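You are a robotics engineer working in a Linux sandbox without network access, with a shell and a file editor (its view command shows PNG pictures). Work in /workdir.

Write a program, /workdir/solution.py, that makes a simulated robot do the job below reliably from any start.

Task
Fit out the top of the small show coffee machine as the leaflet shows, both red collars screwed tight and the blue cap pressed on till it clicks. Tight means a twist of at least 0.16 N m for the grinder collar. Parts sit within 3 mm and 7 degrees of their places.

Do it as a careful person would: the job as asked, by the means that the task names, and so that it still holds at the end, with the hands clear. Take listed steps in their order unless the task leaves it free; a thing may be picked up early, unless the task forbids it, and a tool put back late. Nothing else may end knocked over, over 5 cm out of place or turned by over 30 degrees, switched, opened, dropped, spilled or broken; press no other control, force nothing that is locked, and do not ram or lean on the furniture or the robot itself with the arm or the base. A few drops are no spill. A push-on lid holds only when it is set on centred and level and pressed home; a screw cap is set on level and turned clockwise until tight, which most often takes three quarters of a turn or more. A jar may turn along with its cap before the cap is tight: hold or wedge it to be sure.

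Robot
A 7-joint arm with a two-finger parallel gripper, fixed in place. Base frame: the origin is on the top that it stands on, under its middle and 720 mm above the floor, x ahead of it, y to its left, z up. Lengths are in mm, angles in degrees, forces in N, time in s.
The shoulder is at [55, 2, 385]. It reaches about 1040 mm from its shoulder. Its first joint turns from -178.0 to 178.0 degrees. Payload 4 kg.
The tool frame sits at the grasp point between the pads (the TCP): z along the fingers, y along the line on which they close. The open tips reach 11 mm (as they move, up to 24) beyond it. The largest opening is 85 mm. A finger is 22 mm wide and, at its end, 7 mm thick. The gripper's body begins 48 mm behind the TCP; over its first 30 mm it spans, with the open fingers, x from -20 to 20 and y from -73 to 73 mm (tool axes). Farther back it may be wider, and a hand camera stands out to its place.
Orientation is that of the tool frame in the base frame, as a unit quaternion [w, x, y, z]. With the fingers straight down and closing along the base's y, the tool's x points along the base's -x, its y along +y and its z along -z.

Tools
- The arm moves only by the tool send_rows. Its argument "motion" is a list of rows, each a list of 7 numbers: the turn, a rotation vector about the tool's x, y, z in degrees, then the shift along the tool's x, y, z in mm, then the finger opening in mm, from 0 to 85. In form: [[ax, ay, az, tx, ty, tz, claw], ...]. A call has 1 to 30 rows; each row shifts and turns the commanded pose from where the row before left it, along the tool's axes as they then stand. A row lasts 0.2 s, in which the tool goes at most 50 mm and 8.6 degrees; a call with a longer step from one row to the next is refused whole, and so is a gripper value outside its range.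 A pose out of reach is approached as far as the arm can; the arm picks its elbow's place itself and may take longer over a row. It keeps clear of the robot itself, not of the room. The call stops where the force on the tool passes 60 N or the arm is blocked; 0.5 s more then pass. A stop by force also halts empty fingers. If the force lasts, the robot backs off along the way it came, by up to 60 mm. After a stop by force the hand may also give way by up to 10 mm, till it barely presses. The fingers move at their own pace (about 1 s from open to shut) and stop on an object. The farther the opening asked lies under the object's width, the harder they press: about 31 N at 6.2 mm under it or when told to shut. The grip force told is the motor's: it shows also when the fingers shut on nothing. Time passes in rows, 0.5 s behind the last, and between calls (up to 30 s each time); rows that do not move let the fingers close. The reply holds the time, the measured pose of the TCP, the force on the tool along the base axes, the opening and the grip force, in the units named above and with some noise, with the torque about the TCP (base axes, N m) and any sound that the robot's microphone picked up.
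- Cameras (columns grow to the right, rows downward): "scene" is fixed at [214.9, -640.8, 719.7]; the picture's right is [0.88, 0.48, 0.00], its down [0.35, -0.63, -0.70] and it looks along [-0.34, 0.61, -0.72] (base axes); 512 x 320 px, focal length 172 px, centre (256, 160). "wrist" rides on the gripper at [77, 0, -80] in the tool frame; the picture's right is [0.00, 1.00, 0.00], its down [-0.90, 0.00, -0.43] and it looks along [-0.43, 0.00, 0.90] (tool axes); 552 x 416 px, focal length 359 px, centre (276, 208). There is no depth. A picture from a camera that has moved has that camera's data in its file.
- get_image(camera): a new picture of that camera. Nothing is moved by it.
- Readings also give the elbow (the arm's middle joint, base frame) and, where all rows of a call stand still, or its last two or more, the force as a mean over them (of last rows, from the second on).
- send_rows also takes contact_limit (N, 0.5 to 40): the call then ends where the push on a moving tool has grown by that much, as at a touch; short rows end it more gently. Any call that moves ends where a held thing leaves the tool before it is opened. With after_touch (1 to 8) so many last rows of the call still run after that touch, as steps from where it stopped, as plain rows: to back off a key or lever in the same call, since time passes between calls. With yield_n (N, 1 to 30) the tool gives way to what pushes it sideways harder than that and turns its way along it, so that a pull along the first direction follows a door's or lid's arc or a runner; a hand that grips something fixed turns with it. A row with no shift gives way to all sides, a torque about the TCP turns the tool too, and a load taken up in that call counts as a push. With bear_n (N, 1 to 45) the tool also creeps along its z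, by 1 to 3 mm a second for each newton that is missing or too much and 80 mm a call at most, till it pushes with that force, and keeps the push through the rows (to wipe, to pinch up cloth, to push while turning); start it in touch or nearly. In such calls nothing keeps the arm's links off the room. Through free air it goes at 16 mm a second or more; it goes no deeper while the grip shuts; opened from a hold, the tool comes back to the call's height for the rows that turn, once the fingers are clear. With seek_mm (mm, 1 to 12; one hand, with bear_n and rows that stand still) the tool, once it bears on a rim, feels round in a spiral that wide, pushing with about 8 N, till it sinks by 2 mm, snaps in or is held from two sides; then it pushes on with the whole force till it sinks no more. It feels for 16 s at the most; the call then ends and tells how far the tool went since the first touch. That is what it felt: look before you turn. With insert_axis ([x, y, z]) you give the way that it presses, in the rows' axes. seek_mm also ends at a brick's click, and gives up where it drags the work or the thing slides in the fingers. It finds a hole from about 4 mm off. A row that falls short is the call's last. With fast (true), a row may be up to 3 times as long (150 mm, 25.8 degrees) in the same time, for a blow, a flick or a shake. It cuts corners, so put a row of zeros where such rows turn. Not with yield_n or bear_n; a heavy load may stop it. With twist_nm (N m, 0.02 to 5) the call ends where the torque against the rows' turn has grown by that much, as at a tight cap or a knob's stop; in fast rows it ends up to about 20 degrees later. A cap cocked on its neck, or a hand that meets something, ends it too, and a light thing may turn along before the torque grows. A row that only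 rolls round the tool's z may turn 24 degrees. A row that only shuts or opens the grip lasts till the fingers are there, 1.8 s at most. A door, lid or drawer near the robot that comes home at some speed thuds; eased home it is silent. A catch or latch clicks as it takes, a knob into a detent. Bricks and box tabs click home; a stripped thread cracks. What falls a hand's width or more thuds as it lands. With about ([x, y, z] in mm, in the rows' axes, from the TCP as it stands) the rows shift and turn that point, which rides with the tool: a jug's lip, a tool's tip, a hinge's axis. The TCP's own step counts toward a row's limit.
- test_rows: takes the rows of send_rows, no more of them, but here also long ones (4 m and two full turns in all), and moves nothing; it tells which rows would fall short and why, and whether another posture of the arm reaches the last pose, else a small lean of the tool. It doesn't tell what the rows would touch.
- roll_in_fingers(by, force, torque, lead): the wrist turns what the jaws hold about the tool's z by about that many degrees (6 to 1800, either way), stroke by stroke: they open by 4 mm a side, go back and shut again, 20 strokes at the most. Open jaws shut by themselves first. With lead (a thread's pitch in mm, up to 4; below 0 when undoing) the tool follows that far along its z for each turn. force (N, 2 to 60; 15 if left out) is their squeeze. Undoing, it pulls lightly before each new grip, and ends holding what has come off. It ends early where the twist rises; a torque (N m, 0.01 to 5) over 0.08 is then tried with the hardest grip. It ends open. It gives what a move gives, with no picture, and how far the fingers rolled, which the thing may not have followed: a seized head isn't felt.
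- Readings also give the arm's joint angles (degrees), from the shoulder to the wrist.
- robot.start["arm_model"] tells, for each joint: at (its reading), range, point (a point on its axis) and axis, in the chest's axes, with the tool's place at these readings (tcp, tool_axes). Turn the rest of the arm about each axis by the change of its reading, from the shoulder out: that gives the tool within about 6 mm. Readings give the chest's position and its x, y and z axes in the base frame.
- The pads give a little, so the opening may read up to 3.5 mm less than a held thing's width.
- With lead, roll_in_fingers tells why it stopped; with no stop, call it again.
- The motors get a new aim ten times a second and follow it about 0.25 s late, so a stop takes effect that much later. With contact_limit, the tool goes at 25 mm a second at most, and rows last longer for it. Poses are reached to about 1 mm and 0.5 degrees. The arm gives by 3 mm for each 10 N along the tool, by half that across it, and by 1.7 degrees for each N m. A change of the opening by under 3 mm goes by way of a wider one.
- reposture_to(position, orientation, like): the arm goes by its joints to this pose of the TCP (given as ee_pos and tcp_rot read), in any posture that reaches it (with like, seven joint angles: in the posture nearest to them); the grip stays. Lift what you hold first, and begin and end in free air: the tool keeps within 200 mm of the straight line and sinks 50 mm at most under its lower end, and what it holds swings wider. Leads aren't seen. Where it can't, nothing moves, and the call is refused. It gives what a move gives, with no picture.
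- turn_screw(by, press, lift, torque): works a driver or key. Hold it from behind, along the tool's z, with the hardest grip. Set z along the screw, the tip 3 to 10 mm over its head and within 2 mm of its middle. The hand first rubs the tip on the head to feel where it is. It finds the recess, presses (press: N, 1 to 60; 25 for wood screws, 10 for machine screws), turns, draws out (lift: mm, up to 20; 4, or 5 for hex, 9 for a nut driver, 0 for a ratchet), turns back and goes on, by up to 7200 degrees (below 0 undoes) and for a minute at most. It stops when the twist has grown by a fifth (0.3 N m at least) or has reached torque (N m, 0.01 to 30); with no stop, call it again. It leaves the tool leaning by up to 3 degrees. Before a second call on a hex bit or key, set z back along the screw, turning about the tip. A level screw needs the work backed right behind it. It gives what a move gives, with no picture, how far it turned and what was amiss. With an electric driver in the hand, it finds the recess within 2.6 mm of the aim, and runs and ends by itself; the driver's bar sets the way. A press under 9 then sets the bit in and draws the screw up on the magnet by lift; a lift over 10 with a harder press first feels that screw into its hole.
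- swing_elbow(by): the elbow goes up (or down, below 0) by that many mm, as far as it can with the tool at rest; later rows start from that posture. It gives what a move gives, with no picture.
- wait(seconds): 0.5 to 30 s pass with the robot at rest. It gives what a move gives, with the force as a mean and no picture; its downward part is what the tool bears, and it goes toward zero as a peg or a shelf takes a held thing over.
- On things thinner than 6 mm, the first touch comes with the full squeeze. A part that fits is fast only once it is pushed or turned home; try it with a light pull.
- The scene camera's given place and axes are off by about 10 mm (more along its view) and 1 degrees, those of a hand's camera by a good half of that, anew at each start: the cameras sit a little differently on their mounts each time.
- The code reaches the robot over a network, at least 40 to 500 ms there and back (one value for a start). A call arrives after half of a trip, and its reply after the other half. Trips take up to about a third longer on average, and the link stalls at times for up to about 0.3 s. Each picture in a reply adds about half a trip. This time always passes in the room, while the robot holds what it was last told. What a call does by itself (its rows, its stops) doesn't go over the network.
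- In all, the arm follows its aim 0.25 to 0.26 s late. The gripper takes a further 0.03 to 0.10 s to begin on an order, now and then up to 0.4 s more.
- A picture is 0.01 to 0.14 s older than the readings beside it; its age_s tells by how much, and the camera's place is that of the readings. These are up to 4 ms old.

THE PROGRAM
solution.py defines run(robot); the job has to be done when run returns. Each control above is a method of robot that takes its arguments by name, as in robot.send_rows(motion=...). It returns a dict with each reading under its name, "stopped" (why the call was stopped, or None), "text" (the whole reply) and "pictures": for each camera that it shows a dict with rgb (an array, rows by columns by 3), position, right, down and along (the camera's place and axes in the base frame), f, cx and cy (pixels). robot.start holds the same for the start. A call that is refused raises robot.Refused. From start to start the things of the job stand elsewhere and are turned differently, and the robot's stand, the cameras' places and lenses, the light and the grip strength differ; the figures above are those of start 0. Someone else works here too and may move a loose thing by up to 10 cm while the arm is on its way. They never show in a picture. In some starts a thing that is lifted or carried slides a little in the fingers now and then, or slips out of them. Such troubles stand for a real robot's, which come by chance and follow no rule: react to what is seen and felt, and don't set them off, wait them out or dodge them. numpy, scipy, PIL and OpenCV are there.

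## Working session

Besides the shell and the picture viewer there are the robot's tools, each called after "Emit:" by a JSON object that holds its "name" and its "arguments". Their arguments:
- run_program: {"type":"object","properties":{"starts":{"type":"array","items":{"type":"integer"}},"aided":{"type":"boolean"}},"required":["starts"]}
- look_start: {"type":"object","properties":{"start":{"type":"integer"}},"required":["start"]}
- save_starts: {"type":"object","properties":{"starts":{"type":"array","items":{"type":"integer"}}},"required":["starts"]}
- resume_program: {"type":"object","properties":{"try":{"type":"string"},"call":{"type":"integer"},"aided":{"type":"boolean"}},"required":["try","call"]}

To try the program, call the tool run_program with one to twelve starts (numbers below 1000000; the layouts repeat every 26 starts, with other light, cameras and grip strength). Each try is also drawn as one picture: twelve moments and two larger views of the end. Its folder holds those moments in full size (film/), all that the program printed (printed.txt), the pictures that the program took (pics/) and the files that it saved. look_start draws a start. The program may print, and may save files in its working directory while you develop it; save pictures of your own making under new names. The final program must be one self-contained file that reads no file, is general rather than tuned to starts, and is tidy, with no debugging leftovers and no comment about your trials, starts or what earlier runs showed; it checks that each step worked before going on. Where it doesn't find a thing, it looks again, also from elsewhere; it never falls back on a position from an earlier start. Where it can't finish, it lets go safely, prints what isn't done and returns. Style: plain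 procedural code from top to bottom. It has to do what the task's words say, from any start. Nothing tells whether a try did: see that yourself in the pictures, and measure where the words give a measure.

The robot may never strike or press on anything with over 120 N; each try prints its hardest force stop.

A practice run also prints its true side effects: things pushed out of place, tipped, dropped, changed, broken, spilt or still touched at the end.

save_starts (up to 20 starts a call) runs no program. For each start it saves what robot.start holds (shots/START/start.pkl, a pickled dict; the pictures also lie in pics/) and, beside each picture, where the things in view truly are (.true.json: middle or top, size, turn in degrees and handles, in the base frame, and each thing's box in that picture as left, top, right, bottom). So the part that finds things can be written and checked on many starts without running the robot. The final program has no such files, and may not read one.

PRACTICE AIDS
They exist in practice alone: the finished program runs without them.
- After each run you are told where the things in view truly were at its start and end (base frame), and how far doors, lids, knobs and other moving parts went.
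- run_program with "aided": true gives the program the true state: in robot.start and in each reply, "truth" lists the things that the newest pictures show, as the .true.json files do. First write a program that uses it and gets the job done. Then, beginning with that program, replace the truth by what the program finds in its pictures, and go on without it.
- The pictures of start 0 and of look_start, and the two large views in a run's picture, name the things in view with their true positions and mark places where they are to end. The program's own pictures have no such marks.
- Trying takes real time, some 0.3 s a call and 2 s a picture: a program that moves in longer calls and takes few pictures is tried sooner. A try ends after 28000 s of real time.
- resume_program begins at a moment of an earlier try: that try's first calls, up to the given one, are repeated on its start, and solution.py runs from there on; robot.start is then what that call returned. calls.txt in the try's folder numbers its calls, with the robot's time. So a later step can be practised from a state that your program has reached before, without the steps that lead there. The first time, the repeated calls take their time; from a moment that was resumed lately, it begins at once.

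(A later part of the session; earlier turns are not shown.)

```bash
cd /workdir && cat src/c_see.py src/d_move.py
```

```text
# ---------------------------------------------------------------- pictures

def make_view(picture, tool, width):
    mount = shift(*picture["position"])
    mount[:3, :3] = np.c_[picture["right"], picture["down"], picture["along"]]
    lens = np.array([[picture["f"], 0, picture["cx"] - 0.5], [0, picture["f"], picture["cy"] - 0.5], [0, 0, 1]])
    rgb = np.asarray(picture["rgb"], np.float32)
    return {"rgb": rgb, "edges": edge_field(rgb), "mount": mount, "lens": lens, "tool": tool, "width": width,
            "masks": {}}


def camera(view):
    return view["mount"] @ state["mount_error"]


def pixels(view, points):
    rays = carried(inverse(camera(view)), points) @ view["lens"].T
    return rays[..., :2] / np.maximum(rays[..., 2:], 1.0)


def from_above(view, image, cells):
    """An image of the view as it falls on a level grid of points."""
    rows, columns = cells.shape[:2]
    grid = np.c_[cells[0, 1] - cells[0, 0], cells[1, 0] - cells[0, 0], cells[0, 0]]
    warp = view["lens"] @ inverse(camera(view))[:3] @ np.vstack([grid, [0, 0, 1]])
    return cv2.warpPerspective(image, warp, (columns, rows), flags=cv2.INTER_LINEAR | cv2.WARP_INVERSE_MAP)


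def level_grid(middle, half, step):
    x, y = np.meshgrid(np.arange(-half[0], half[0], step), np.arange(-half[1], half[1], step), indexing="ij")
    return np.dstack([x, y, 0 * x]) + middle


def paint_hull(mask, view, points, value):
    points = points[carried(inverse(camera(view)), points)[:, 2] > 5]
    if len(points) > 2:
        cv2.fillConvexPoly(mask, cv2.convexHull(pixels(view, points).round().astype(np.int32)), value)


def open_pixels(view, height):
    """Marks where neither the fingers nor the machine nor the robot's stand hide things at a height."""
    height = 8 * round(height / 8)
    if height not in view["masks"]:
        mask = np.zeros(view["rgb"].shape[:2], np.uint8)
        mask[1:-1, 1:-1] = 1
        fixed = [dict(solid, low=max(solid["low"], height))
                 for solid in placed(MACHINE, state["machine"]) + STAND if solid["high"] > height + 4]
        for solid in fixed + placed(finger_solids(view["width"]), view["tool"]):
            paint_hull(mask, view, skin(solid, 25), 0)
        view["masks"][height] = cv2.erode(mask, np.ones((5, 5)))
    return view["masks"][height]


def sample(image, places):
    return cv2.remap(image, np.float32(places).reshape(len(places), -1, 2), None, cv2.INTER_LINEAR)


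def edge_field(rgb):
    """For each pixel, twice the angle of the edge there as a complex number that is large at sharp edges."""
    smooth = cv2.GaussianBlur(np.sqrt(rgb), (0, 0), 0.7)
    x, y = cv2.Sobel(smooth, -1, 1, 0), cv2.Sobel(smooth, -1, 0, 1)
    xx, yy, xy = (cv2.GaussianBlur(cv2.transform(product, np.ones((1, 3))), (0, 0), 0.7)
                  for product in (x * x, y * y, x * y))
    scale = 0.7 * (xx + yy) + 0.3 * cv2.blur(xx + yy, (7, 7)) + 2.0
    return (xx - yy + 2j * xy) / scale


def trace_edges(view, solids, pose, reach):
    """Pairs points of a model's outline with the best edges of the picture within reach (mm) of them."""
    eye = carried(inverse(pose), camera(view)[:3, 3])
    zoom = view["lens"][0, 0] / length(eye)
    points, directions = outline(solids, eye, max(2.0, 3.0 / zoom))
    at = pixels(view, carried(pose, points))
    along = pixels(view, carried(pose, points + directions)) - at
    along /= length(along)[:, None] + 1e-9
    across = along[:, ::-1] * [1, -1]
    steps = int(4 * max(reach * zoom, 1.5))
    offsets = np.arange(-steps - 4, steps + 5) / 4
    places = at[:, None] + offsets[:, None] * across[:, None]
    profile = np.mean([sample(view["rgb"], places + slide * along[:, None]) for slide in (-1.5, 0, 1.5)], 0)
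    slope = length(profile[:, 6:] - profile[:, :-6])
    peaks = slope[:, 1:-1] * (slope[:, 1:-1] >= np.maximum(slope[:, 2:], slope[:, :-2]))
    merit = peaks / (peaks + 15) * np.exp(-0.7 * (4 * offsets[4:-4] / steps) ** 2)
    found = at + offsets[4:-4][merit.argmax(1), None] * across
    column, row = np.clip(found.round().astype(int), 0, np.array(view["rgb"].shape[1::-1]) - 1).T
    agreement = (view["edges"][row, column] * (across @ [1, -1j]) ** 2).real * (merit.max(1) > 0.1)
    seen = open_pixels(view, carried(pose, points)[:, 2].mean())[row, column] > 0
    return points[seen], found[seen], across[seen], agreement[seen], seen.mean()


def edge_misfit(views, traces, pose):
    return np.concatenate([((pixels(view, carried(pose, points)) - found) * across).sum(1) * np.clip(agreement, 0, 0.8)
                           for view, (points, found, across, agreement, _) in zip(views, traces)])


def nudged(pose, frame, change):
    """Pose after a shift and a turn that are given in the axes and about the origin of frame."""
    return frame @ shift(*change[:3]) @ turn(*change[3:]) @ inverse(frame) @ pose


def fit_pose(kind, pose, views, freedom, frame):
    """Lays a part's outline onto the edges in some views; freedom is its likely error in each of six ways."""
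    change = np.zeros(6)
    for reach in (3.5, 2.0, 1.2):
        moved = nudged(pose, frame, change * freedom)
        traces = [trace_edges(view, SHAPES[kind], moved, reach) for view in views]
        change = least_squares(lambda x: np.r_[edge_misfit(views, traces, nudged(pose, frame, x * freedom)),
                                               np.tile(x / 6, 36)], change, loss="cauchy", f_scale=0.7, max_nfev=8).x
    return nudged(pose, frame, change * freedom)


def best_fit(kind, poses, views, freedom, frame):
    """The best of the fits that begin at several poses."""
    fits = [fit_pose(kind, pose, views, np.array(freedom), frame) for pose in poses]
    return max(fits, key=lambda pose: judge(kind, pose, views)[0])


def judge(kind, pose, views):
    """How well the views bear out a part at a pose, and how many whole views of it they add up to."""
    marks, shares, colours = [], [], []
    for view in views:
        points, _, _, agreement, share = trace_edges(view, SHAPES[kind], pose, 1.2)
        if share > 0.2:
            inside = np.zeros(view["rgb"].shape[:2], np.uint8)
            paint_hull(inside, view, carried(pose, points), 1)
            colours.append(np.median(view["rgb"][inside > 0], 0))
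            marks.append(agreement.mean())
            shares.append(share ** 2)
    if not marks:
        return 0.0, 0.0, np.ones(3)
    return np.average(marks, 0, shares), sum(shares), np.average(colours, 0, shares) / state["white"]


# ---------------------------------------------------------------- the arm and what it must keep clear of

def postures(poses):
    """Joint angles, elbow and wrist for each tool pose with the elbow up, and whether it is reached."""
    poses = np.asarray(poses)
    wrist = poses[:, :3, 3] - HAND * poses[:, :3, 2]
    span = wrist - SHOULDER
    out = np.sqrt(np.maximum(length(span[:, :2]) ** 2 - WRIST_OFFSET ** 2, 1))
    reach = np.clip(np.hypot(out, span[:, 2]), 150, UPPER_ARM + FOREARM - 1)
    pan = np.arctan2(span[:, 1], span[:, 0]) + np.arctan2(WRIST_OFFSET, out)
    bend = np.arccos((reach ** 2 - UPPER_ARM ** 2 - FOREARM ** 2) / (2 * UPPER_ARM * FOREARM))
    dip = np.arctan2(out, span[:, 2]) - np.arctan2(FOREARM * np.sin(bend), UPPER_ARM + FOREARM * np.cos(bend))
    elbow = SHOULDER + Rotation.from_euler("ZY", np.c_[pan, dip]).apply([0, -18, UPPER_ARM])
    rest = Rotation.from_euler("ZY", np.c_[pan, dip + bend]).inv().as_matrix() @ poses[:, :3, :3]
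    side = np.where((rest[:, 0, 2] < 0) & (np.abs(rest[:, 1, 2]) < 0.07), -1, 1)
    roll = np.where(np.abs(rest[:, 1, 2]) < 0.07, 0, np.arctan2(rest[:, 1, 2], rest[:, 0, 2]))
    twist = np.arctan2(rest[:, 1, 0] - rest[:, 0, 1], -rest[:, 0, 0] - rest[:, 1, 1])
    joints = np.degrees(np.c_[pan, dip, 0 * pan, bend, -roll, side * np.arccos(np.clip(rest[:, 2, 2], -1, 1)),
                              twist + roll])
    reached = (np.abs(joints) < JOINT_LIMITS).all(1) & (joints[:, 3] > 20) & (out > 110)
    return joints, elbow, wrist, reached


def obstacles(but=None):
    parts = [part for part in state["loose"] + state["fitted"] if part is not but]
    return placed(MACHINE + FITTINGS[:3], state["machine"]) + STAND + WALL + state["clutter"] + bodies(parts)


def gaps(solids, poses, points):
    """For each tool pose, the least distance from some points that ride on the tool to the solids."""
    cloud = points @ poses[:, :3, :3].transpose(0, 2, 1) + poses[:, None, :3, 3]
    middles, spread = cloud.mean(1), length(points - points.mean(0)).max()
    least = np.full(len(poses), 40.0)
    for solid in solids:
        near = distance([solid], middles) < spread + least
        if near.any():
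            least[near] = np.minimum(least[near], distance([solid], cloud[near]).min(1))
    return least


def clearances(poses, solids, opening):
    """For each tool pose, the room left round the fingers and round the rest of the arm."""
    poses = np.asarray(poses)
    _, elbow, wrist, reached = postures(poses)
    share = np.linspace(0, 1, 12)[:, None, None]
    upper_arm = distance(solids, SHOULDER + (0.15 + 0.85 * share) * (elbow - SHOULDER)).min(0) - 80
    forearm = distance(solids, elbow + share * (wrist - elbow)).min(0) - 62
    links = finger_solids(opening)
    tips = np.vstack([skin(solid, 7) for solid in links[:4]])
    knuckles = np.vstack([skin(solid, 16) for solid in links[4:]])
    hand = np.vstack([skin(solid, 20) for solid in HAND_SOLIDS])
    fingers, rest = np.full((2, len(poses)), -99.0)
    reached &= gaps(TABLE_TOP, poses, tips) > 1
    fingers[reached] = gaps(solids, poses[reached], tips)
    rest[reached] = np.minimum(gaps(solids + TABLE_TOP, poses[reached], knuckles) - 1,
                               gaps(solids + TABLE_TOP, poses[reached], hand) - 5)
    return fingers, np.minimum(rest, np.minimum(upper_arm, forearm))


def room(poses, solids, opening, load=None):
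    """For each tool pose, the least room left round the arm and round a load, given as points in the tool frame."""
    least = np.minimum(*clearances(poses, solids, opening))
    return least if load is None else np.minimum(least, gaps(solids + TABLE_TOP, np.asarray(poses), load))


def polar(pose):
    """A tool pose as the wrist's bearing, distance and height, and the hand's two tilts and twist."""
    wrist = pose[:3, 3] - HAND * pose[:3, 2]
    hand = turn(z=-bearing(wrist)) @ pose @ turn(x=180)
    axis = np.cross([0, 0, 1], hand[:3, 2])
    tilt = axis * np.degrees(np.arctan2(length(axis), hand[2, 2])) / (length(axis) + 1e-12)
    twist = rotation_between(turn(*tilt), hand)[2]
    return np.array([bearing(wrist), length((wrist - SHOULDER)[:2]), wrist[2], *tilt[:2], twist])


def from_polar(values):
    pan, out, height, tilt_x, tilt_y, twist = values
    wrist = shift(*SHOULDER[:2]) @ turn(z=pan) @ shift(out, 0, height)
    return wrist @ turn(tilt_x, tilt_y) @ turn(z=twist) @ turn(x=180) @ shift(z=HAND)


def swing(*poses):
    """Closely spaced poses that swing round the robot from each pose to the next; the first is left out."""
    path = []
    for start, end in zip(map(polar, poses), map(polar, poses[1:])):
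        change = np.abs(end - start)
        tilt = length(change[3:5])
        way = np.radians(change[0]) * (max(start[1], end[1]) + 100) + length(change[1:3]) + np.radians(tilt) * HAND
        count = int(max(way / 35, (change[0] + tilt + change[5]) / 7)) + 1
        path += [from_polar(values) for values in np.linspace(start, end, count + 1)[1:]]
    return path


def climb(pose, *scene):
    """A clear way from pose up to where the upright hand can cross the machine, or None."""
    path = [pose]
    for _ in range(25):
        here = polar(path[-1])
        rest = swing(path[-1], from_polar([here[0], np.clip(here[1], 300, 480), CROSSING + HAND, 0, 0, here[5]]))
        if room(rest, *scene).min() > 20:
            return path + rest
        upright = -here[3:5] / max(length(here[3:5]), 6)
        steps = np.array([(np.degrees(side / here[1]), out, up, *upright * straighten, 0)
                          for side in (0, -15, 15) for out in (0, -20, 20) for up in (30, 8) for straighten in (0, 3, 6)])
        poses = [from_polar(here + step) for step in steps]
        left = room(poses, *scene)
        best = np.argmax(np.minimum(left, 25) + np.abs(steps) @ [-0.1, -0.02, 0.2, 0.1, 0.1, 0])
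        if left[best] < 2:
            return None
        path += swing(path[-1], poses[best])
    return None


def setting():
    """What the arm must keep clear of, how wide its fingers are and the points of what they hold."""
    held = state["held"]
    load = body_points(held["kind"], inverse(held["hold"])) if held else None
    return obstacles(), max(state["claw"], state["reply"]["width"]), load


def route(goal):
    """A clear way from where the tool is to goal, no higher than it needs to be; or None."""
    scene = setting()
    margin = np.clip(room([state["tool"], goal], *scene).min() - 3, 1, 20)
    if room(swing(state["tool"], goal), *scene).min() > margin:
        return swing(state["tool"], goal)
    up, down = climb(state["tool"], *scene), climb(goal, *scene)
    for height in (250, 350, 440, 1000) if up and down else ():
        rise, fall = ([way[0]] + [pose for pose in way[1:] if pose[2, 3] < height] for way in (up, down))
        across = swing(rise[-1], fall[-1])
        if room(across, *scene).min() > (25 if height < CROSSING else 5):
            return rise[1:] + across + fall[-2::-1]
    return None


# ---------------------------------------------------------------- moving

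def note(reply):
    """Keeps a reply's readings, and notices when the held part has gone."""
    w, x, y, z = reply["tcp_rot"]
    state["tool"] = shift(*reply["ee_pos"])
    state["tool"][:3, :3] = Rotation.from_quat([x, y, z, w]).as_matrix()
    state["aim"], state["reply"] = state["tool"], reply
    state["sounds"] += str(reply.get("heard", ""))
    held = state["held"]
    if held and ("left the tool" in str(reply["stopped"]) or reply["width"] < max(0.8, held["width"] - 6)):
        state.update(held=None, lost_at=state["tool"][:3, 3])
        raise RuntimeError(f"the {held['kind']} slipped out of the fingers")
    return reply


def send(rows, **options):
    """Sends rows, and keeps track of the commanded pose, which is steadier than the measured one."""
    start = aim = state["aim"]
    for row in rows:
        aim = aim @ shift(*row[3:]) @ turn(*row[:3])
    motion = [[float(value) for value in row] + [float(state["claw"])] for row in rows]
    reply = note(state["robot"].send_rows(motion=motion, **options))
    way, left = (aim - start)[:3, 3], (aim - state["tool"])[:3, 3]
    if reply["stopped"]:
        left = (left - way * (left @ way) / (way @ way + 1e-9)) * ("contact_limit" in options)
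    if length(left) < 1.2:
        state["aim"] = shift(*0.7 * left) @ state["tool"]
    return reply


def set_fingers(opening):
    state["claw"] = opening
    return send([STILL])["width"]


def follow(poses, **options):
    """Takes the tool through closely spaced poses; tells whether nothing stopped it."""
    while poses:
        poses = line(state["aim"], poses[0], 45, 8) + poses[1:]
        rows = [[*rotation_between(a, b), *(inverse(a) @ b)[:3, 3]] for a, b in zip([state["aim"]] + poses, poses[:30])]
        if send(rows, **options)["stopped"]:
            return False
        poses = poses[30:]
    return True


def move(pose, step=10.0, **options):
    return follow(line(state["aim"], pose, step, 7.0), **options)


def rise(height):
    move(shift(z=height) @ state["aim"])


def reposture(pose):
    """Goes to pose by the joints and ends with the elbow up."""
    x, y, z, w = Rotation.from_matrix(pose[:3, :3]).as_quat().tolist()
    try:
        reply = state["robot"].reposture_to(position=pose[:3, 3].tolist(), orientation=[w, x, y, z],
                                            like=postures([pose])[0][0].tolist())
    except state["robot"].Refused:
        return False
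    return not note(reply)["stopped"]


def travel(path):
    """Follows a way, and puts the arm back into the posture it was planned for whenever the elbow strays."""
    for stretch in np.array_split(path, len(path) // 11 + 1):
        if not follow(list(stretch)):
            raise RuntimeError(f"the arm was stopped on its way ({state['reply']['stopped']})")
        joints, elbow, _, _ = postures(stretch[-1:])
        astray = length(elbow - state["reply"]["elbow"]) > 40 or np.abs(joints - state["reply"]["joint angles"]).max() > 30
        if astray and room(stretch[-1:], *setting())[0] > 15:
            reposture(stretch[-1])


def go_to(pose):
    path = route(pose)
    if not path:
        raise RuntimeError("no clear way was found")
    travel(path)


def take_view():
    picture = state["robot"].get_image(camera="wrist")["pictures"]["wrist"]
    return make_view(picture, state["tool"], state["reply"]["width"])


def look_at(place, far, aside=0, slant=0):
    """Takes a view of a place from as near the asked viewpoint as gives a free sight; a list, empty if none does."""
    place = np.asarray(place, float)
    choices = np.array([(swerve, lean, more) for swerve in range(-120, 121, 20)
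                        for lean in (25, 15, 5, -5, -15) for more in (0, 70, -70)])
    poses = np.array([viewpoint(place, far + more, bearing(place) + swerve, lean) for swerve, lean, more in choices])
    share = np.linspace(0.1, 1, 20)[:, None, None]
    sight = place + share * (poses[:, :3, :3] @ CAMERA_PLACE + poses[:, :3, 3] - place)
    free = distance(placed(MACHINE, state["machine"]) + STAND, sight) / (0.3 + share[..., 0])
    merit = np.minimum(free.min(0), 60) - np.abs(choices - [aside, 25 - slant, 0]) @ [0.1, 0.2, 0.1]
    merit[~postures(poses)[3]] = -np.inf
    state["claw"] = 85
    for index in np.argsort(-merit)[:40]:
        path = route(poses[index]) if np.min(clearances(poses[[index]], obstacles(), 85)) > 15 else None
        if path:
            travel(path)
            return [take_view()]
    return []
```

```bash
cd /workdir && cat src/e_find.py
```

```text
# ---------------------------------------------------------------- finding the machine

def read_labels(view):
    """The middles of the words HOUSE and DECAF on the machine's top, or None."""
    eye = camera(view)
    middle = eye[:3, 3] + eye[:3, 2] * (LABELS[0, 2] - eye[2, 3]) / eye[2, 2]
    points = level_grid(middle, [0.75 * length(middle - eye[:3, 3])] * 2, 0.5)
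    flat = from_above(view, view["rgb"], points)
    ink = cv2.morphologyEx(flat[..., 0], cv2.MORPH_TOPHAT, np.ones((25, 25)))
    bright = (ink > np.maximum(25, 0.3 * flat[..., 0])).astype(np.uint8)
    _, blobs, sizes, _ = cv2.connectedComponentsWithStats(cv2.dilate(bright, disc(11)))
    words = []
    for blob in np.flatnonzero((sizes[:, 4] > 2200) & (sizes[:, 4] < 5000)):
        inside = blobs == blob
        weights = np.clip(2 * ink[inside] / np.percentile(ink[inside], 95) - 0.5, 0, 1)
        narrow, long = np.sqrt(np.linalg.eigvalsh(np.cov(points[inside][:, :2].T, aweights=weights)))
        red, _, blue = np.average(flat[inside], 0, weights)
        if 2.3 < narrow < 4.3 and 12.5 < long < 15.5:
            words.append((np.average(points[inside], 0, weights), blue / red))
    pairs = [(abs(length(white - orange) - length(LABELS[0] - LABELS[1])), white, orange)
             for white, white_tint in words for orange, orange_tint in words if orange_tint < 0.75 * white_tint]
    misfit, *pair = min(pairs, key=lambda entry: entry[0], default=[np.inf])
    return np.array(pair) if misfit < 12 else None


def machine_at(labels):
    across, drawn = labels[1] - labels[0], LABELS[1] - LABELS[0]
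    yaw = np.degrees(np.arctan2(across[1], across[0]) - np.arctan2(drawn[1], drawn[0]))
    return shift(*labels.mean(0)) @ turn(z=yaw) @ shift(*-LABELS.mean(0))


def calibrate(views):
    """Finds the machine's pose together with how the camera sits on its mount."""
    readings = [(view, read_labels(view)) for view in views]
    marks = [(view, pixels(view, labels)) for view, labels in readings if labels is not None]
    if len(marks) < 4:
        return False
    mount, machine = state["mount_error"], state["machine"]

    def label_misfit(x):
        state["mount_error"] = mount @ shift(*x[:3]) @ turn(*x[3:6])
        state["machine"] = machine @ shift(*x[6:8]) @ turn(z=x[8])
        return np.ravel([pixels(view, carried(state["machine"], LABELS)) - seen for view, seen in marks])

    change = least_squares(label_misfit, np.zeros(9), loss="soft_l1", f_scale=0.3).x
    label_misfit(change)
    traces = [trace_edges(view, FITTINGS, state["machine"], 1.2) for view in views]
    change = least_squares(lambda x: np.r_[np.tile(label_misfit(x), 50), edge_misfit(views, traces, state["machine"])],
                           change, loss="cauchy", f_scale=0.4).x
    return np.median(np.abs(label_misfit(change))) < 0.5


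def find_machine():
    for x, y in ((300, 30), (300, 180), (300, -120), (420, 30), (300, 330), (360, -270)):
        labels = read_labels(take_view()) if reposture(viewpoint((x, y, TOP), 400, 0, 10)) else None
        if labels is not None:
            break
    else:
        raise RuntimeError("the coffee machine was not found")
    state["machine"] = machine_at(labels)
    views = [take_view()]
    for farther in (0, 40, 80):
        for back, far, heading, lean in ((0, 270, -110, 0), (0, 230, -70, 10), (50, 200, 0, -10),
                                         (0, 190, 0, 8), (0, 230, 70, 5), (0, 270, 110, 0)):
            path = route(viewpoint(labels.mean(0) - [back, 0, 0], far + farther, heading, lean))
            if path:
                travel(path)
                views.append(take_view())
        calibrate(views)
        if calibrate(views):
            return
    raise RuntimeError("the machine's top could not be measured")


# ---------------------------------------------------------------- finding the parts

def middle_of(kind, pose):
    return carried(pose, [0, 0, HEIGHTS[kind] / 2])


def views_of(place, views):
    def shows(view):
        column, row = pixels(view, place)
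        return -20 < column < view["rgb"].shape[1] + 20 and -20 < row < view["rgb"].shape[0] + 20
    return [view for view in views if shows(view)]


def edge_layer(views, cells):
    """The edges on which the views agree at the height of a level grid."""
    total, count = 0, 0.3
    for view in views:
        seen = from_above(view, open_pixels(view, cells[0, 0, 2]), cells)
        zoom = view["lens"][0, 0] / abs(camera(view)[2, 3] - cells[0, 0, 2])
        flat = from_above(view, cv2.GaussianBlur(view["rgb"], (0, 0), 0.7 * zoom), cells)
        seen = cv2.erode(seen, np.ones((3, 3))).astype(np.float32)
        total, count = total + seen * edge_field(flat), count + seen
    return total / count


def proposals(kind, rests, views, cells, layers, count):
    """The likeliest poses of a part over a grid, for some ways it may rest; layers keeps the edge maps."""
    rows, columns = cells.shape[:2]
    best, choice = np.zeros((rows, columns), np.float32), np.zeros((rows, columns), int)
    for index, rest in enumerate(rests):
        eye = carried(inverse(rest), [0, 0, 500])
        points, directions = outline(SHAPES[kind], eye, max(4, RADII[kind] / 7))
        score, total = 0, 0
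        for (x, y, z), (dx, dy, _) in zip(carried(rest, points), directions @ rest[:3, :3].T):
            level, row, column = 4 * round(z / 4), 70 + round(x / 2), 70 + round(y / 2)
            if level not in layers:
                layer = np.pad(edge_layer(views, cells + [0, 0, level]), 70)
                layers[level] = np.stack([layer.real, layer.imag])
            window = layers[level][:, row:row + rows, column:column + columns]
            score = score + cv2.addWeighted(window[0], dx * dx - dy * dy, window[1], -2 * dx * dy, 0)
            total += float(dx * dx + dy * dy)
        choice[score / total > best] = index
        best = np.maximum(best, score / total)
    peaks = np.argwhere((best == cv2.dilate(best, np.ones((15, 15)))) & (best > 0.1))
    peaks = sorted(map(tuple, peaks), key=lambda peak: -best[peak])[:count]
    return [shift(*cells[peak]) @ rests[choice[peak]] for peak in peaks]


def rest_poses(kind, tipped):
    """The ways a part can lie on a level surface, with its middle over the origin."""
    if not tipped:
        return [turn(z=yaw) for yaw in (range(0, 180, 3) if kind in LONG_PARTS else [0])]
    poses = []
    for tilt, height in TIPPED.get(kind, []):
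        yaws = range(0, 360, 4) if kind in LONG_PARTS else range(0, 360, 8) if tilt < 180 else [0]
        poses += [shift(z=height) @ turn(z=yaw) @ turn(x=tilt) @ shift(z=-HEIGHTS[kind] / 2) for yaw in yaws]
    return poses


def body_points(kind, pose, step=12):
    return carried(pose, np.vstack([skin(solid, step) for solid in BODIES[kind]]))


def bodies(parts):
    return [solid for part in parts for solid in placed(BODIES[part["kind"]], part["pose"])]


def confirmed(kind, pose, views, strictness=0.7):
    """The part lying near pose as the views show it, or None."""
    views = views_of(middle_of(kind, pose), views)
    if not views:
        return None
    turns = kind in LONG_PARTS or abs(pose[2, 2]) < 0.99
    starts = [pose @ shift(y=aside) for aside in ((0, -3, 3) if kind == "pan" else (0,))]
    pose = best_fit(kind, starts, views, (5, 5, 0, 0, 0, 4 * turns), shift(*middle_of(kind, pose)))
    mark, looks, (red, green, blue) = judge(kind, pose, views)
    low, high = COLOURS.get(kind, GREY)
    colour = np.array([red / green, blue / green, green])
    if mark < strictness * PASS_MARKS[kind] or looks < 0.15 or (colour < low).any() or (colour > high).any():
        return None
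    return {"kind": kind, "pose": pose, "mark": mark, "sure": looks > 1.5}


def missing(kind):
    known = state["loose"] + state["fitted"] + [state["held"]] * bool(state["held"])
    return sum(step[0] == kind for step in STEPS) - sum(part["kind"] == kind for part in known)


def search(views, cells):
    """Looks over a level grid for all parts whose place isn't known, upright ones first."""
    layers = {}
    for tipped in (False, True):
        for kind in filter(missing, PASS_MARKS):
            poses = proposals(kind, rest_poses(kind, tipped), views, cells, layers, 40)
            found = [confirmed(kind, pose, views, 1) for pose in [pose for pose in poses if has_room(kind, pose)][:8]]
            for part in sorted(filter(None, found), key=lambda part: -part["mark"]):
                if missing(kind) and has_room(kind, part["pose"]):
                    state["loose"].append(part)


def has_room(kind, pose):
    """Whether a part could be at pose without being inside something known."""
    others = state["loose"] + state["fitted"]
    fixed = placed(MACHINE[:3], state["machine"]) + STAND
    apart = all(length(middle_of(kind, pose) - middle_of(other["kind"], other["pose"])) > 33 for other in others)
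    return apart and distance(bodies(others) + fixed, body_points(kind, pose)).min() > -4


def disc(width):
    return cv2.getStructuringElement(cv2.MORPH_ELLIPSE, (width, width))


def map_table(views):
    """Notes where the table is bare, and takes whatever else stands on it for a tall obstacle."""
    cells = level_grid(*TABLE, 2.0)
    bare, busy, calm = np.zeros((3, *cells.shape[:2]), np.uint8)
    for view in views:
        seen = open_pixels(view, 0).copy()
        for part in state["loose"]:
            paint_hull(seen, view, body_points(part["kind"], part["pose"]), 0)
        seen = cv2.erode(seen, disc(9))
        light = (view["rgb"] > 0.6 * state["white"]).all(2)
        seen, light, sharp = (from_above(view, seen * mask, cells) for mask in (True, light, abs(view["edges"]) > 0.45))
        busy |= cv2.morphologyEx(sharp, cv2.MORPH_CLOSE, disc(25))
        plain = 1 - cv2.morphologyEx(sharp | (1 - seen), cv2.MORPH_CLOSE, disc(25))
        calm |= plain
        bare |= plain & light
    bare[distance(bodies(state["loose"]), cells + [0, 0, 20]) < 40] = 1
    state["table"] = cells[::10, ::10], 2 * cv2.distanceTransform(bare, cv2.DIST_L2, 5)[::10, ::10]
    clutter = cv2.morphologyEx(busy & (1 - calm), cv2.MORPH_OPEN, disc(21))
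    state["clutter"] = []
    depth = 2 * cv2.distanceTransform(cv2.morphologyEx(clutter, cv2.MORPH_CLOSE, disc(41)), cv2.DIST_L2, 5)
    spots, radii = cells[depth > 16], depth[depth > 16]
    while len(spots):
        spot, radius = spots[radii.argmax()], radii.max()
        state["clutter"].append(tube(0, 270, radius, frame=shift(*spot)))
        uncovered = length(spots - spot) + radii > radius + 14
        spots, radii = spots[uncovered], radii[uncovered]


def forget(part):
    state["loose"] = [other for other in state["loose"] if other is not part]


def still_there(part, views):
    """Measures a part anew if the last of the views shows it, and otherwise forgets it."""
    seen = confirmed(part["kind"], part["pose"], views)
    if seen and judge(part["kind"], seen["pose"], views[-1:])[0] > 0.6 * PASS_MARKS[part["kind"]]:
        part.update(seen, sure=True)
        return True
    forget(part)
    return False


def explore(views, cells):
    """Searches a grid, and takes another look at each find that no two views bear out."""
    for _ in range(4):
        search(views, cells)
        checks = []
        for part in [part for part in state["loose"] if not part["sure"]]:
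            closer = look_at(middle_of(part["kind"], part["pose"]), 330)
            checks.append(still_there(part, closer))
            views += closer
        if all(checks):
            return


def survey():
    """Finds the loose parts on both sides of the machine and in front of it."""
    y = state["machine"][1, 3]
    spots = [(130, y + 270), (170, 620), (400, 600), (380, y + 270), (560, y + 110), (560, y - 110),
             (380, y - 270), (440, -500), (220, -500), (190, min(-230, y - 250))]
    views = [view for spot in spots for view in look_at((*spot, 0), 520)]
    cells = level_grid((330, 50, 0), (170, 600), 8.0)
    state["white"] = np.median(np.vstack([from_above(view, view["rgb"], cells)[
        from_above(view, open_pixels(view, 0), cells) > 0] for view in views]), 0)
    state["loose"] = []
    explore(views, level_grid(*TABLE, 2.0))
    if any(map(missing, PASS_MARKS)):
        views += [view for nook in carried(state["machine"], NOOKS) for view in look_at(nook, 470)]
        explore(views, level_grid(*TABLE, 2.0))
    map_table(views)


def look_round(place):
    """Looks afresh at the loose parts near a place, on the table and on the machine's top."""
    top = carried(state["machine"], [0, 0, TOP])
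    for middle, half in ((top, 150), (place * [1, 1, 0], 260))[int(length(place - top) > 280 or place[2] < TOP):]:
        views = look_at(middle, 220 + half, -30) + look_at(middle, 220 + half, 30)
        for part in state["loose"]:
            if judge(part["kind"], part["pose"], views)[1] > 0.8 and not confirmed(part["kind"], part["pose"], views):
                forget(part)
        if views:
            explore(views, level_grid(middle, (half, half), 2.0))
        if not any(map(missing, PASS_MARKS)):
            return


def find(kind):
    """The loose parts of a kind; looks where a part was lost, then all over, if one is missing."""
    if state["lost_at"] is not None:
        place, state["lost_at"] = state["lost_at"], None
        look_round(place)
    if missing(kind):
        survey()
    parts = [part for part in state["loose"] if part["kind"] == kind]
    if not parts:
        raise RuntimeError(f"no loose {kind} was found")
    return parts
```

```bash
cd /workdir && cat src/f_work.py
```

```text
# ---------------------------------------------------------------- choosing grips

def holds(kind):
    """The ways to hold a part: tool poses in the part's frame, each with what speaks against it."""
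    width, _, lowest, aim = GRIPS[kind]
    if kind == "hopper":
        spots = [(shift(0, side * 56.5, aim), 0) for side in (-1, 1)]
    elif kind == "rail":
        spots = [(shift(along, 0, aim) @ turn(x=roll), 0.1 * abs(along) + 0.25 * abs(roll))
                 for along in (-40, 0, 40) for roll in (-32, -24, -12, 0, 12, 24, 32)]
    else:
        spots = [(shift(along, 0, aim), 0.1 * abs(along)) for along in ((-30, 0, 30) if kind == "pan" else (0,))]
    ways = []
    for lean in (0, -8, 8, -16, 16, -24, 24, -33, 33, -43, 43):
        depth = min(14, (aim - lowest - 11 * abs(np.sin(np.radians(lean)))) / np.cos(np.radians(lean)))
        grip = hand_pose((0, 0, 0), 0, lean) @ shift(z=depth - tip_reach(width))
        ways += [(spot @ grip, cost + 0.15 * abs(lean) + 0.003 * lean ** 2) for spot, cost in spots]
    return ways


def spins(kind):
    """The turns about its axis after which a part is the same as before."""
    return [turn(z=yaw) for yaw in range(0, 360, 180 if kind in LONG_PARTS else 10)]


def merits(poses, solids, opening):
    """How good each tool pose is to work in; minus infinity where it can't be taken."""
    fingers, rest = clearances(poses, solids, opening)
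    joints = postures(poses)[0]
    slant = np.degrees(np.arccos(np.clip(-np.asarray(poses)[:, 2, 2], -1, 1)))
    strain = 0.02 * np.abs(joints[:, 6]) + 0.02 * np.abs(joints[:, 4]) + 0.2 * np.maximum(0, 45 - joints[:, 3])
    merit = 1.5 * np.minimum(fingers, 8) + 0.7 * np.minimum(rest, 20) - strain - 0.002 * slant ** 2
    return np.where(np.minimum(fingers, rest) > 0, merit, -np.inf)


def best_first(merit, count):
    return [index for index in np.argsort(-merit)[:count] if merit[index] > -np.inf]


def plan_placing(kind, hold, goal, solids):
    """The goal spun so that the arm can best bring the held part down onto it, or None."""
    opening = min(85, GRIPS[kind][0] + 14)
    goals = [goal @ spin for spin in spins(kind)]
    for index in best_first(merits([pose @ hold for pose in goals], solids, opening), 8):
        if climb(shift(z=HOVER) @ goals[index] @ hold, solids, opening, body_points(kind, inverse(hold))):
            return goals[index]
    return None


def plan_picking(part, goal, solids):
    """A hold that serves to bring a part to goal, with the tool pose and opening to take it; or None."""
    kind = part["kind"]
    ways = [(hold, part["pose"] @ spin @ hold, cost) for hold, cost in holds(kind) for spin in spins(kind)]
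    snug = min(5, distance(solids, body_points(kind, part["pose"])).min() - 1)
    for opening in (GRIPS[kind][1], min(85, GRIPS[kind][0] + 7)):
        merit = merits([way[1] for way in ways], solids, opening) - [way[2] for way in ways]
        for index in best_first(merit, 40):
            hold, tool, _ = ways[index]
            way, load = np.array(line(tool, tool @ shift(z=-STANDOFF), 10, 5)), body_points(kind, inverse(hold))
            if (room(way, solids, opening).min() > 0 and gaps(solids, way, load).min() > snug
                    and plan_placing(kind, hold, goal, solids) is not None and climb(way[-1], solids, opening, load)):
                return hold, tool, opening
    return None


def seat_pose(kind, place):
    return state["machine"] @ shift(*place) @ turn(z=90 * (kind in LONG_PARTS))


def free_spot(part):
    """An upright pose on bare table near a part, where it can be reached even when the machine is fitted out."""
    kind, (cells, bare) = part["kind"], state["table"]
    solids = obstacles(part) + bodies({"kind": step[0], "pose": seat_pose(step[0], step[2])} for step in STEPS)
    spots = cells[bare > RADII[kind] + 15]
    poses = np.array([shift(*spot) @ turn(z=bearing(spot) + yaw) for spot in spots
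                      for yaw in ((0, 45, 90, -45) if kind in LONG_PARTS else (0,))])
    if len(poses):
        apart = gaps(solids, poses, body_points(kind, np.eye(4), 20))
        merit = merits(poses @ min(holds(kind), key=lambda way: way[1])[0], solids, GRIPS[kind][1])
        merit += np.where(apart > 12, 0.3 * apart, -np.inf) - 0.01 * length(poses[:, :3, 3] - part["pose"][:3, 3])
        for index in best_first(merit, 1):
            return poses[index]
    raise RuntimeError(f"there is no free place for the {kind}")


# ---------------------------------------------------------------- picking up

def check_place(part, views):
    if not still_there(part, views):
        state["lost_at"] = middle_of(part["kind"], part["pose"])
        raise RuntimeError(f"the {part['kind']} is no longer where it was")


def pick(part, goal):
    """Takes a part up from where it lies, with a grip that serves to bring it to goal."""
    kind = part["kind"]
    views = look_at(middle_of(kind, part["pose"]), 400)
    check_place(part, views)
    plan = plan_picking(part, goal, obstacles(part))
    if not plan:
        raise RuntimeError(f"there is no room to grip the {kind}")
    hold, tool, opening = plan
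    grip, state["claw"] = inverse(part["pose"]) @ tool, opening
    go_to(tool @ shift(z=-STANDOFF))
    views = views if kind in LONG_PARTS else []
    for back in (35, 28):
        views.append(take_view())
        check_place(part, views)
        move(part["pose"] @ grip @ shift(z=-back), contact_limit=8)
    tool = part["pose"] @ grip
    if not move(tool, 4, contact_limit=8) and length(state["tool"][:3, 3] - tool[:3, 3]) > 3:
        raise RuntimeError(f"the fingers met something beside the {kind}")
    check_place(part, views + [take_view()])
    width = set_fingers(0)
    if abs(width - GRIPS[kind][0]) > min(4, 0.8 * GRIPS[kind][0]):
        set_fingers(opening)
        raise RuntimeError(f"the fingers missed the {kind}")
    x, _, z = (inverse(tool) @ state["tool"])[:3, 3]
    forget(part)
    state["held"] = dict(part, hold=hold @ shift(x, 0, z), width=width)
    move(tool @ shift(z=-STANDOFF))


def check_hold():
    """Measures how the part sits in the fingers, where it may have slid."""
    held, views = state["held"], [take_view()]
    play = PLAY.get(held["kind"], USUAL_PLAY)
    starts = [shift(z=-slide * play[2]) @ state["tool"] @ inverse(held["hold"]) for slide in (0, 0.8, 1.6)]
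    held["hold"] = inverse(best_fit(held["kind"], starts, views, play, state["tool"] @ shift(z=12))) @ state["tool"]


# ---------------------------------------------------------------- putting down

def bring_over(goal):
    """Carries the held part to just above goal; gives the goal spun as the part now is."""
    held = state["held"]
    goal = plan_placing(held["kind"], held["hold"], goal, obstacles())
    if goal is None:
        raise RuntimeError(f"there is no room to put the {held['kind']} down")
    go_to(shift(z=HOVER) @ goal @ held["hold"])
    check_hold()
    return goal


def lower(goal, start):
    """Feels the held part down from a height over goal; tells how far above goal it meets something."""
    target = goal @ state["held"]["hold"]
    if move(shift(z=start) @ target, contact_limit=6):
        move(shift(z=-4) @ target, 1.5, contact_limit=6)
    return state["tool"][2, 3] - target[2, 3]


def release():
    held, state["held"] = state["held"], None
    set_fingers(min(85, held["width"] + 14))
    move(state["aim"] @ shift(z=-25), 8)
    rise(50)


def set_down(goal):
    """Stands the held part on the table."""
    goal = bring_over(goal)
    lower(goal, 12)
    state["loose"].append({"kind": state["held"]["kind"], "pose": goal, "sure": True})
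    release()


def set_aside(part):
    goal = free_spot(part)
    pick(part, goal)
    set_down(goal)


def seat(goal):
    """Feels the held part into its seat, trying all round the aim where it lands on a rim."""
    held = state["held"]
    entry, enough = SEATING[held["kind"]]
    goal = bring_over(goal)
    for far in (0, 0, 1.2, 2.4):
        for angle in np.linspace(0, 360, max(1, round(4 * far)), endpoint=False):
            height = lower(shift(*(turn(z=angle) @ shift(far))[:2, 3]) @ goal, entry + 7)
            if height < enough:
                return
            rise(max(entry + 7 - height, 5))
        if held["kind"] == "rail":
            # The camera can't tell how far the rail has slid, so its feet feel for the top beside the pins.
            rise(12)
            slide = lower(shift(*-24 * state["machine"][:2, 0]) @ goal, entry + 19)
            held["hold"] = shift(z=slide) @ held["hold"]
            rise(entry + 7)
        else:
            rise(20)
            check_hold()
    raise RuntimeError(f"the {held['kind']} did not go into its seat")


def hand_over(pose, opening, height):
    """Brings the empty hand, fingers straight down, to a height over a fitted part."""
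    poses = [hand_pose(pose[:3, 3] + [0, 0, height], heading) for heading in range(-180, 180, 10)]
    tool = poses[np.argmax(merits([shift(z=40) @ pose for pose in poses], obstacles(), opening))]
    set_fingers(opening)
    go_to(shift(z=40) @ tool)
    move(shift(z=25) @ tool)
    move(tool, 3, contact_limit=6)


def roll(degrees):
    return note(state["robot"].roll_in_fingers(by=degrees, force=30, torque=TIGHT, lead=2 if degrees > 0 else -2))


def tighten(goal):
    """Screws a collar down until the wrist feels it is tight; backs it off first if it has jammed."""
    for jammed in (False, True):
        hand_over(goal, 74, 18 + tip_reach(58))
        if jammed:
            roll(-360)
        for _ in range(5):
            if roll(1800)["stopped"]:
                break
        set_fingers(0)
        tight = any(send([[0, 0, 1, 0, 0, 0]] + [STILL] * 3)["wrist_torque"][2] > TIGHT for _ in range(25))
        set_fingers(74)
        rise(75)
        if tight and sits_right("collar", goal, 0)[0]:
            return
    raise RuntimeError("the collar did not screw down tight")


def press_home(goal):
    """Presses the cap with the shut fingertips until it clicks."""
    hand_over(goal, 0, HEIGHTS["cap"] + tip_reach(0))
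    for force in (20, 30, 42):
        send([STILL] * 8, bear_n=force)
        clicked = "snap" in state["sounds"] or "click" in state["sounds"]
        if clicked:
            break
    rise(60)
    set_fingers(60)
    if not (clicked and sits_right("cap", goal, 0)[0]):
        raise RuntimeError("the cap did not click home")


def sits_right(kind, goal, proud):
    """Whether a part is seen at goal or no more than proud above it, and its pose if it is seen at all."""
    middle = middle_of(kind, goal)
    views = [take_view()] if kind not in LONG_PARTS else []
    for aside in (None, -80, 80):
        views += [] if aside is None else look_at(middle, 280, aside, 25)
        if views:
            starts = [shift(z=height) @ goal for height in (0, 3.5, 7)]
            pose = best_fit(kind, starts, views, (2, 2, 4, 1, 1, kind in LONG_PARTS), shift(*middle))
            seen = judge(kind, pose, views)[0] > 0.6 * PASS_MARKS[kind]
            x, y, z = middle_of(kind, pose) - middle
            if seen and np.hypot(x, y) < 2.5 and -3.5 < z < 2 + proud and length(rotation_between(goal, pose)) < 5:
                return True, pose
    return False, pose if views and seen else None


def keep_in_reach(part, goal):
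    """Sets aside the other parts that the arm could no longer get at once this one is at goal."""
    for other in [other for other in state["loose"] if other is not part]:
        solids = obstacles(other) + placed(BODIES[part["kind"]], goal)
        tools = [other["pose"] @ spin @ hold for hold, _ in holds(other["kind"]) for spin in spins(other["kind"])]
        now, then = (room(tools, around, GRIPS[other["kind"]][0]).max() for around in (obstacles(other), solids))
        if then < min(now - 1, 8):
            set_aside(other)


def put_on(kind, goal):
    side = np.sign((goal - state["machine"])[1, 3])
    part = max(find(kind), key=lambda part: side * part["pose"][1, 3])
    if goal[2, 3] + HEIGHTS[kind] > SHOULDER[2]:
        keep_in_reach(part, goal)
    pick(part, goal)
    state["sounds"] = ""
    seat(goal)
    release()
    state["fitted"].append({"kind": kind, "pose": goal})


def fit(kind, goal):
    """Does one step of the leaflet, or what is left of it."""
    if not any(part["pose"] is goal for part in state["fitted"]):
        put_on(kind, goal)
    right, pose = sits_right(kind, goal, PROUD.get(kind, 0))
    if not right:
        state["fitted"].pop()
        if pose is None:
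            state["lost_at"] = goal[:3, 3]
        else:
            state["loose"].append({"kind": kind, "pose": pose, "sure": True})
        raise RuntimeError(f"the {kind} does not sit in its place")
    if kind == "collar":
        tighten(goal)
    if kind == "cap":
        press_home(goal)


def run(robot):
    state.update(robot=robot, claw=85, sounds="", mount_error=np.eye(4), held=None, lost_at=None,
                 loose=[], fitted=[], clutter=[])
    note(robot.start)
    find_machine()
    survey()
    for kind, name, place in STEPS:
        goal = seat_pose(kind, place)
        for _ in range(4):
            try:
                fit(kind, goal)
                break
            except RuntimeError as trouble:
                print(f"{name}: {trouble}")
                move(state["aim"] @ shift(z=-40), contact_limit=10)
                if state["held"]:
                    set_down(free_spot(state["held"]))
        else:
            return
    look_at(carried(state["machine"], [-20, 0, 330]), 380)
```

```bash
cd /workdir && cat ed.py mk.sh dev/wrap.py dev/w1.py dev/e1.py lg.sh ov.py t_find.py; ls; ls tries 2>/dev/null | tail -30
```

```text
def sub(f,a,b,new):
    s=open(f).read(); i=s.index(a); j=s.index(b,i) if b else len(s); open(f,'w').write(s[:i]+new+s[j:])
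def rep(f,a,b):
    s=open(f).read(); assert a in s,(f,a); open(f,'w').write(s.replace(a,b))
A,B,C,D,E_,F=['/workdir/src/'+n+'.py' for n in('a_base','b_shapes','c_see','d_move','e_find','f_work')]
#!/bin/sh
cd /workdir; cat src/*.py dev/wrap.py "$@" > solution.py; python3 -m py_compile solution.py


# ================= development logging
import pickle, time, traceback, inspect
np.set_printoptions(precision=1, suppress=True, linewidth=220)
LOG = []; VIEWS = []; CALLS = [0]; CPU0 = time.process_time()
def log(*a): LOG.append(f"[{CALLS[0]} {state['reply']['time_s']:.0f}s] " + ' '.join(str(x) for x in a))
class Proxy:
    def __init__(s, r): s.r = r; s.start = r.start; s.Refused = r.Refused
    def __getattr__(s, n):
        def f(**k):
            try: r = getattr(s.r, n)(**k)
            except s.Refused as e:
                log('REFUSED', n, str(e)[:150]); raise
            CALLS[0] += 1
            if n != 'get_image':
                o = {a: b for a, b in k.items() if a not in ('motion', 'position', 'orientation', 'like', 'insert_axis')}
                who = '/'.join(fr.function for fr in inspect.stack(0)[1:9][::-1] if fr.function not in ('g', 'send', 'follow', '<genexpr>', 'run', '<module>', '<listcomp>'))[-45:]
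                LOG.append(f"   .{CALLS[0]} {r['time_s']:.0f}s {who} {n[:4]}{len(k.get('motion', []))} {o or ''} p{np.array(r['ee_pos'])} F{np.array(r['ft_force'])} tz{r['wrist_torque'][2]} w{r['width']} q{np.array(r['joint angles']).round().astype(int)} {r.get('heard') or ''} {r['stopped'] or ''}")
                if r['stopped'] and 'contact_limit' not in k and n != 'roll_in_fingers' or 'leant' in r['text']: (print if 'leant' in r['text'] else log)('!!', [l for l in r['text'].split('\n') if 'leant' in l or 'stopped' in l])
            else: state['truth'] = r.get('truth')
            return r
        return f
def near_truth(p, far=70):
    T = [t for t in state.get('truth') or [] if length(np.array(t['centre']) - p) < far]
    return [(t['name'], t['centre'], t.get('tilt'), t.get('yaw')) for t in sorted(T, key=lambda t: length(np.array(t['centre']) - p))[:2]]
def wrap(name, after):
    f = globals()[name]
    def g(*a, **k):
        r = f(*a, **k); after(r, *a, **k); return r
    globals()[name] = g
def _view(v):
    VIEWS.append(dict(call=CALLS[0], who=[fr.function for fr in inspect.stack(0)[2:9] if fr.function != 'g'], mount=v['mount'], lens=v['lens'], tool=v['tool'], width=v['width'], truth=state.get('truth'),
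                      held=state['held'] and dict(state['held']), fitted=list(state['fitted']), png=cv2.imencode('.png', v['rgb'].astype('uint8'))[1]))
wrap('take_view', _view)
wrap('find_machine', lambda r: log('machine', state['machine'][:3, 3], rotation_between(np.eye(4), state['machine']).round(2).tolist()))
wrap('survey', lambda r: log('survey', [(p['kind'], *p['pose'][:2, 3].round().astype(int).tolist(), round(float(p['mark']), 2)) for p in state['loose']], 'missing', [k for k in PASS_MARKS if missing(k)], 'clutter', [(*c['frame'][:2, 3].astype(int).tolist(), int(c['outer'])) for c in state['clutter']]))
wrap('check_place', lambda r, part, *a: log('place', part['kind'], middle_of(part['kind'], part['pose']), near_truth(middle_of(part['kind'], part['pose']))[:1]))
wrap('plan_picking', lambda r, part, *a: log('plan', part['kind'], r and (r[1][:3, 2].round(2).tolist(), r[2], np.ravel(clearances([r[1]], obstacles(part), r[2])))))
_run = run
def run(robot):
    try: _run(Proxy(robot))
    except Exception: print(traceback.format_exc()[-900:])
    finally:
        log('cpu', time.process_time() - CPU0)
        open('log.txt', 'w').write('\n'.join(LOG) + '\n')
        pickle.dump(dict(views=VIEWS, state={k: v for k, v in state.items() if k not in ('robot', 'reply', 'views')}), open('views.pkl', 'wb'))
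_print = print
def print(*a): log('PRINT', *a); _print(f'[{CALLS[0]}]', *a)
_ch = check_hold
def check_hold():
    h = state['held']; P = state['tool'] @ inverse(h['hold']); _ch(); r = state['tool'] @ inverse(h['hold']); m = middle_of(h['kind'], r)
    t = [t for t in near_truth(m) if h['kind'].split()[-1] in t[0]]
    log('hold', h['kind'], 'w', h['width'], 'change', m - middle_of(h['kind'], P), 'tilt', np.degrees(np.arccos([r[2, 2]])), *(('err', m - t[0][1], 'true tilt', t[0][2]) if t else ()))
wrap('sits_right', lambda r, kind, goal, *a: log('SITS', kind, r[0], r[1] is not None and (middle_of(kind, r[1]) - middle_of(kind, goal), rotation_between(goal, r[1])), [(np.array(t[1]) - middle_of(kind, goal), t[2]) for t in near_truth(middle_of(kind, goal), 25) if kind.split()[-1] in t[0]]))
wrap('set_down', lambda r, goal: print('set down', state['loose'][-1]['kind'], goal[:2, 3]))
def _run(robot):
    state.update(robot=robot, claw=85, sounds="", mount_error=np.eye(4), held=None, lost_at=None, loose=[], fitted=[], clutter=[])
    note(robot.start); reposture(hand_pose((237,-22,420),0)); rng=np.random.default_rng(0); out=[]
    def go(tag,rows,**o):
        r=send(rows,**o); out.append((tag,rows,state['tool'].copy(),r['joint angles']))
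    go('0',[STILL])
    for k in range(20): go('tiny',[[0,0,0,*rng.normal(0,.5,3)]])
    for k in range(20): go('tinyc',[[0,0,0,*rng.normal(0,.5,3)]],contact_limit=6)
    for k in range(20): go('tiny+still',[[0,0,0,*rng.normal(0,.5,3)]]+[STILL]*2)
    for k in range(20): go('updown',[[0,0,0,0,0,10*(-1)**k]])
    for k in range(20): go('updown8',[[0,0,0,0,0,1.25*(-1)**k]]*8)
    for k in range(20): go('updown8c',[[0,0,0,0,0,1.25*(-1)**k]]*8,contact_limit=6)
    for k in range(20): go('creep',[[0,0,0,0,0.2,0]])
    for k in range(10): go('eps',[[0,0,0,0,0,0.001]])
    pickle.dump(out,open('e1.pkl','wb'))
#!/bin/sh
# lg.sh run from to
awk -v a=$2 -v b=$3 '{n=$1; gsub(/[^0-9]/,"",n); if(n!="")c=n+0; if(c>=a&&c<=b)print}' /workdir/runs/$1/log.txt | sed -E "s/ q\[[^]]*\]/${4:+&}/; s/ +/ /g; s/\{'contact_limit': ([0-9]+)\}/c\1/" | cut -c1-${W:-200}
import pickle,glob,sys,time
exec(''.join(open(f).read() for f in sorted(glob.glob('/workdir/src/*.py'))))
from data import *; from sheet import sheet
np.set_printoptions(precision=2,suppress=True,linewidth=200)
def true_pose(t): return shift(t['centre'][0],t['centre'][1],t['foot_top_z'][0])@turn(z=t['yaw'])
def overlay(v,pts,c,half,size=400,gamma=1):
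    u=pixels(v,np.array(c,float)); h=half*v['lens'][0,0]/carried(inverse(camera(v)),c)[2]; sc=size/2/h
    im=cv2.warpAffine((255*(v['rgb']/255.)**gamma).astype('uint8'),np.array([[1/sc,0,u[0]-h],[0,1/sc,u[1]-h]]),(size,size),flags=cv2.INTER_CUBIC|cv2.WARP_INVERSE_MAP)
    for q in (pixels(v,pts)-u+h)*sc:
        if np.abs(q).max()<5000: cv2.circle(im,(int(round(q[0])),int(round(q[1]))),1,(0,255,0),-1)
    return im
state['white']=np.array([200.,195,185]); cv2.setNumThreads(1)
def load(run):
    d=pickle.load(open(f'/workdir/runs/{run}/views.pkl','rb')); state.update(d['state']); return d['views']
def full(v):
    if 'rgb' not in v:
        v['rgb']=cv2.imdecode(v['png'],1).astype('f4'); v['edges']=edge_field(v['rgb']); v['masks']={}
    return v
def show(ims,out,cols=3,scale=1):
    ims=[cv2.resize(np.uint8(i),None,fx=scale,fy=scale,interpolation=cv2.INTER_AREA) for i in ims]; ims+=[0*ims[0]]*(-len(ims)%cols)
    cv2.imwrite(out,np.vstack([np.hstack(ims[k:k+cols]) for k in range(0,len(ims),cols)])[...,::-1])
def lab(im,t):
    im=np.ascontiguousarray(np.uint8(im)); cv2.putText(im,str(t),(4,18),0,.6,(255,255,0),2); return im
from ov import *
cal=pickle.load(open('cal.pkl','rb')); lay=pickle.load(open('layouts.pkl','rb'))
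def one(s):
    state['mount_error'],state['machine']=cal[s]; t0=time.time(); state.update(loose=[],fitted=[],held=None,clutter=[])
    V=[make_view(x['pic'],x['tool'],x['width']) for x in survey(s) if x['tag']=='survey']
    if s<9: V=V[:-1]
    cells=level_grid(*TABLE,2.)
    px=np.vstack([from_above(v,v['rgb'],cells)[80:280:3,::3][from_above(v,open_pixels(v,0),cells)[80:280:3,::3]>0] for v in V]); state['white']=np.median(px,0)
    search(V,cells); map_table(V); o=[]; E={}
    for p in state['loose']:
        d=min(length(middle_of(p['kind'],p['pose'])-t['centre']) for t in lay[s][1] if KIND.get(t['name'])==p['kind']); E.setdefault(p['kind'],[]).append((d,p['mark']))
        if d>3: o.append(f"{p['kind']} {p['pose'][:2,3].round()} d{d:.0f} m{p['mark']:.2f} sure {p['sure']}")
    c=level_grid(*TABLE,5.); tot=0; n=1e-6
    for v in V: m=from_above(v,open_pixels(v,0),c)[...,None].astype('f4'); tot=tot+m*from_above(v,v['rgb'],c); n=n+m
    im=np.uint8(tot/n).copy(); im[abs(distance(state['clutter'],c+[0,0,100]))<3]=(255,0,0)
    for t in lay[s][1]:
        if t['name'] not in KIND: im[abs(distance([tube(-99,99,0.,frame=true_pose(t),half=np.array(t['size'][:2])/2)],c))<2.5]=(0,255,0)
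    im[::4,::4][state['table'][1]>38]=(0,0,255)
    ms=[k for k in PASS_MARKS if missing(k)]
    if o or ms: print(s,ms,o,round(time.time()-t0),len(state['clutter']),flush=True)
    return im,E
if __name__=='__main__':
    from multiprocessing import Pool
    R=Pool(2).map(one,eval(sys.argv[1])); show([r[0] for r in R],'pics/a.png',4)
    for k in PASS_MARKS: e=np.array([x for r in R for x in r[1].get(k,[]) if x[0]<8]); print(k,len(e),e[:,0].mean().round(2),e[:,0].max().round(1),e[:,1].min().round(2),end='; ')
__pycache__
ba0.py
ba1.py
cal.pkl
cand.pkl
carve.py
data.py
dev
ed.py
g.py
layouts.pkl
lg.sh
lst.py
lst2.py
meas.py
meas2.py
meas3.py
mk.sh
ov.py
pics
runs
sheet.py
shots
solution.py
src
start0
t_cal.py
t_diag.py
t_elb.py
t_find.py
t_ov.py
t_pl.py
t_plan.py
t_rep.py
t_rib.py
t_rz.py
x52.npy
```

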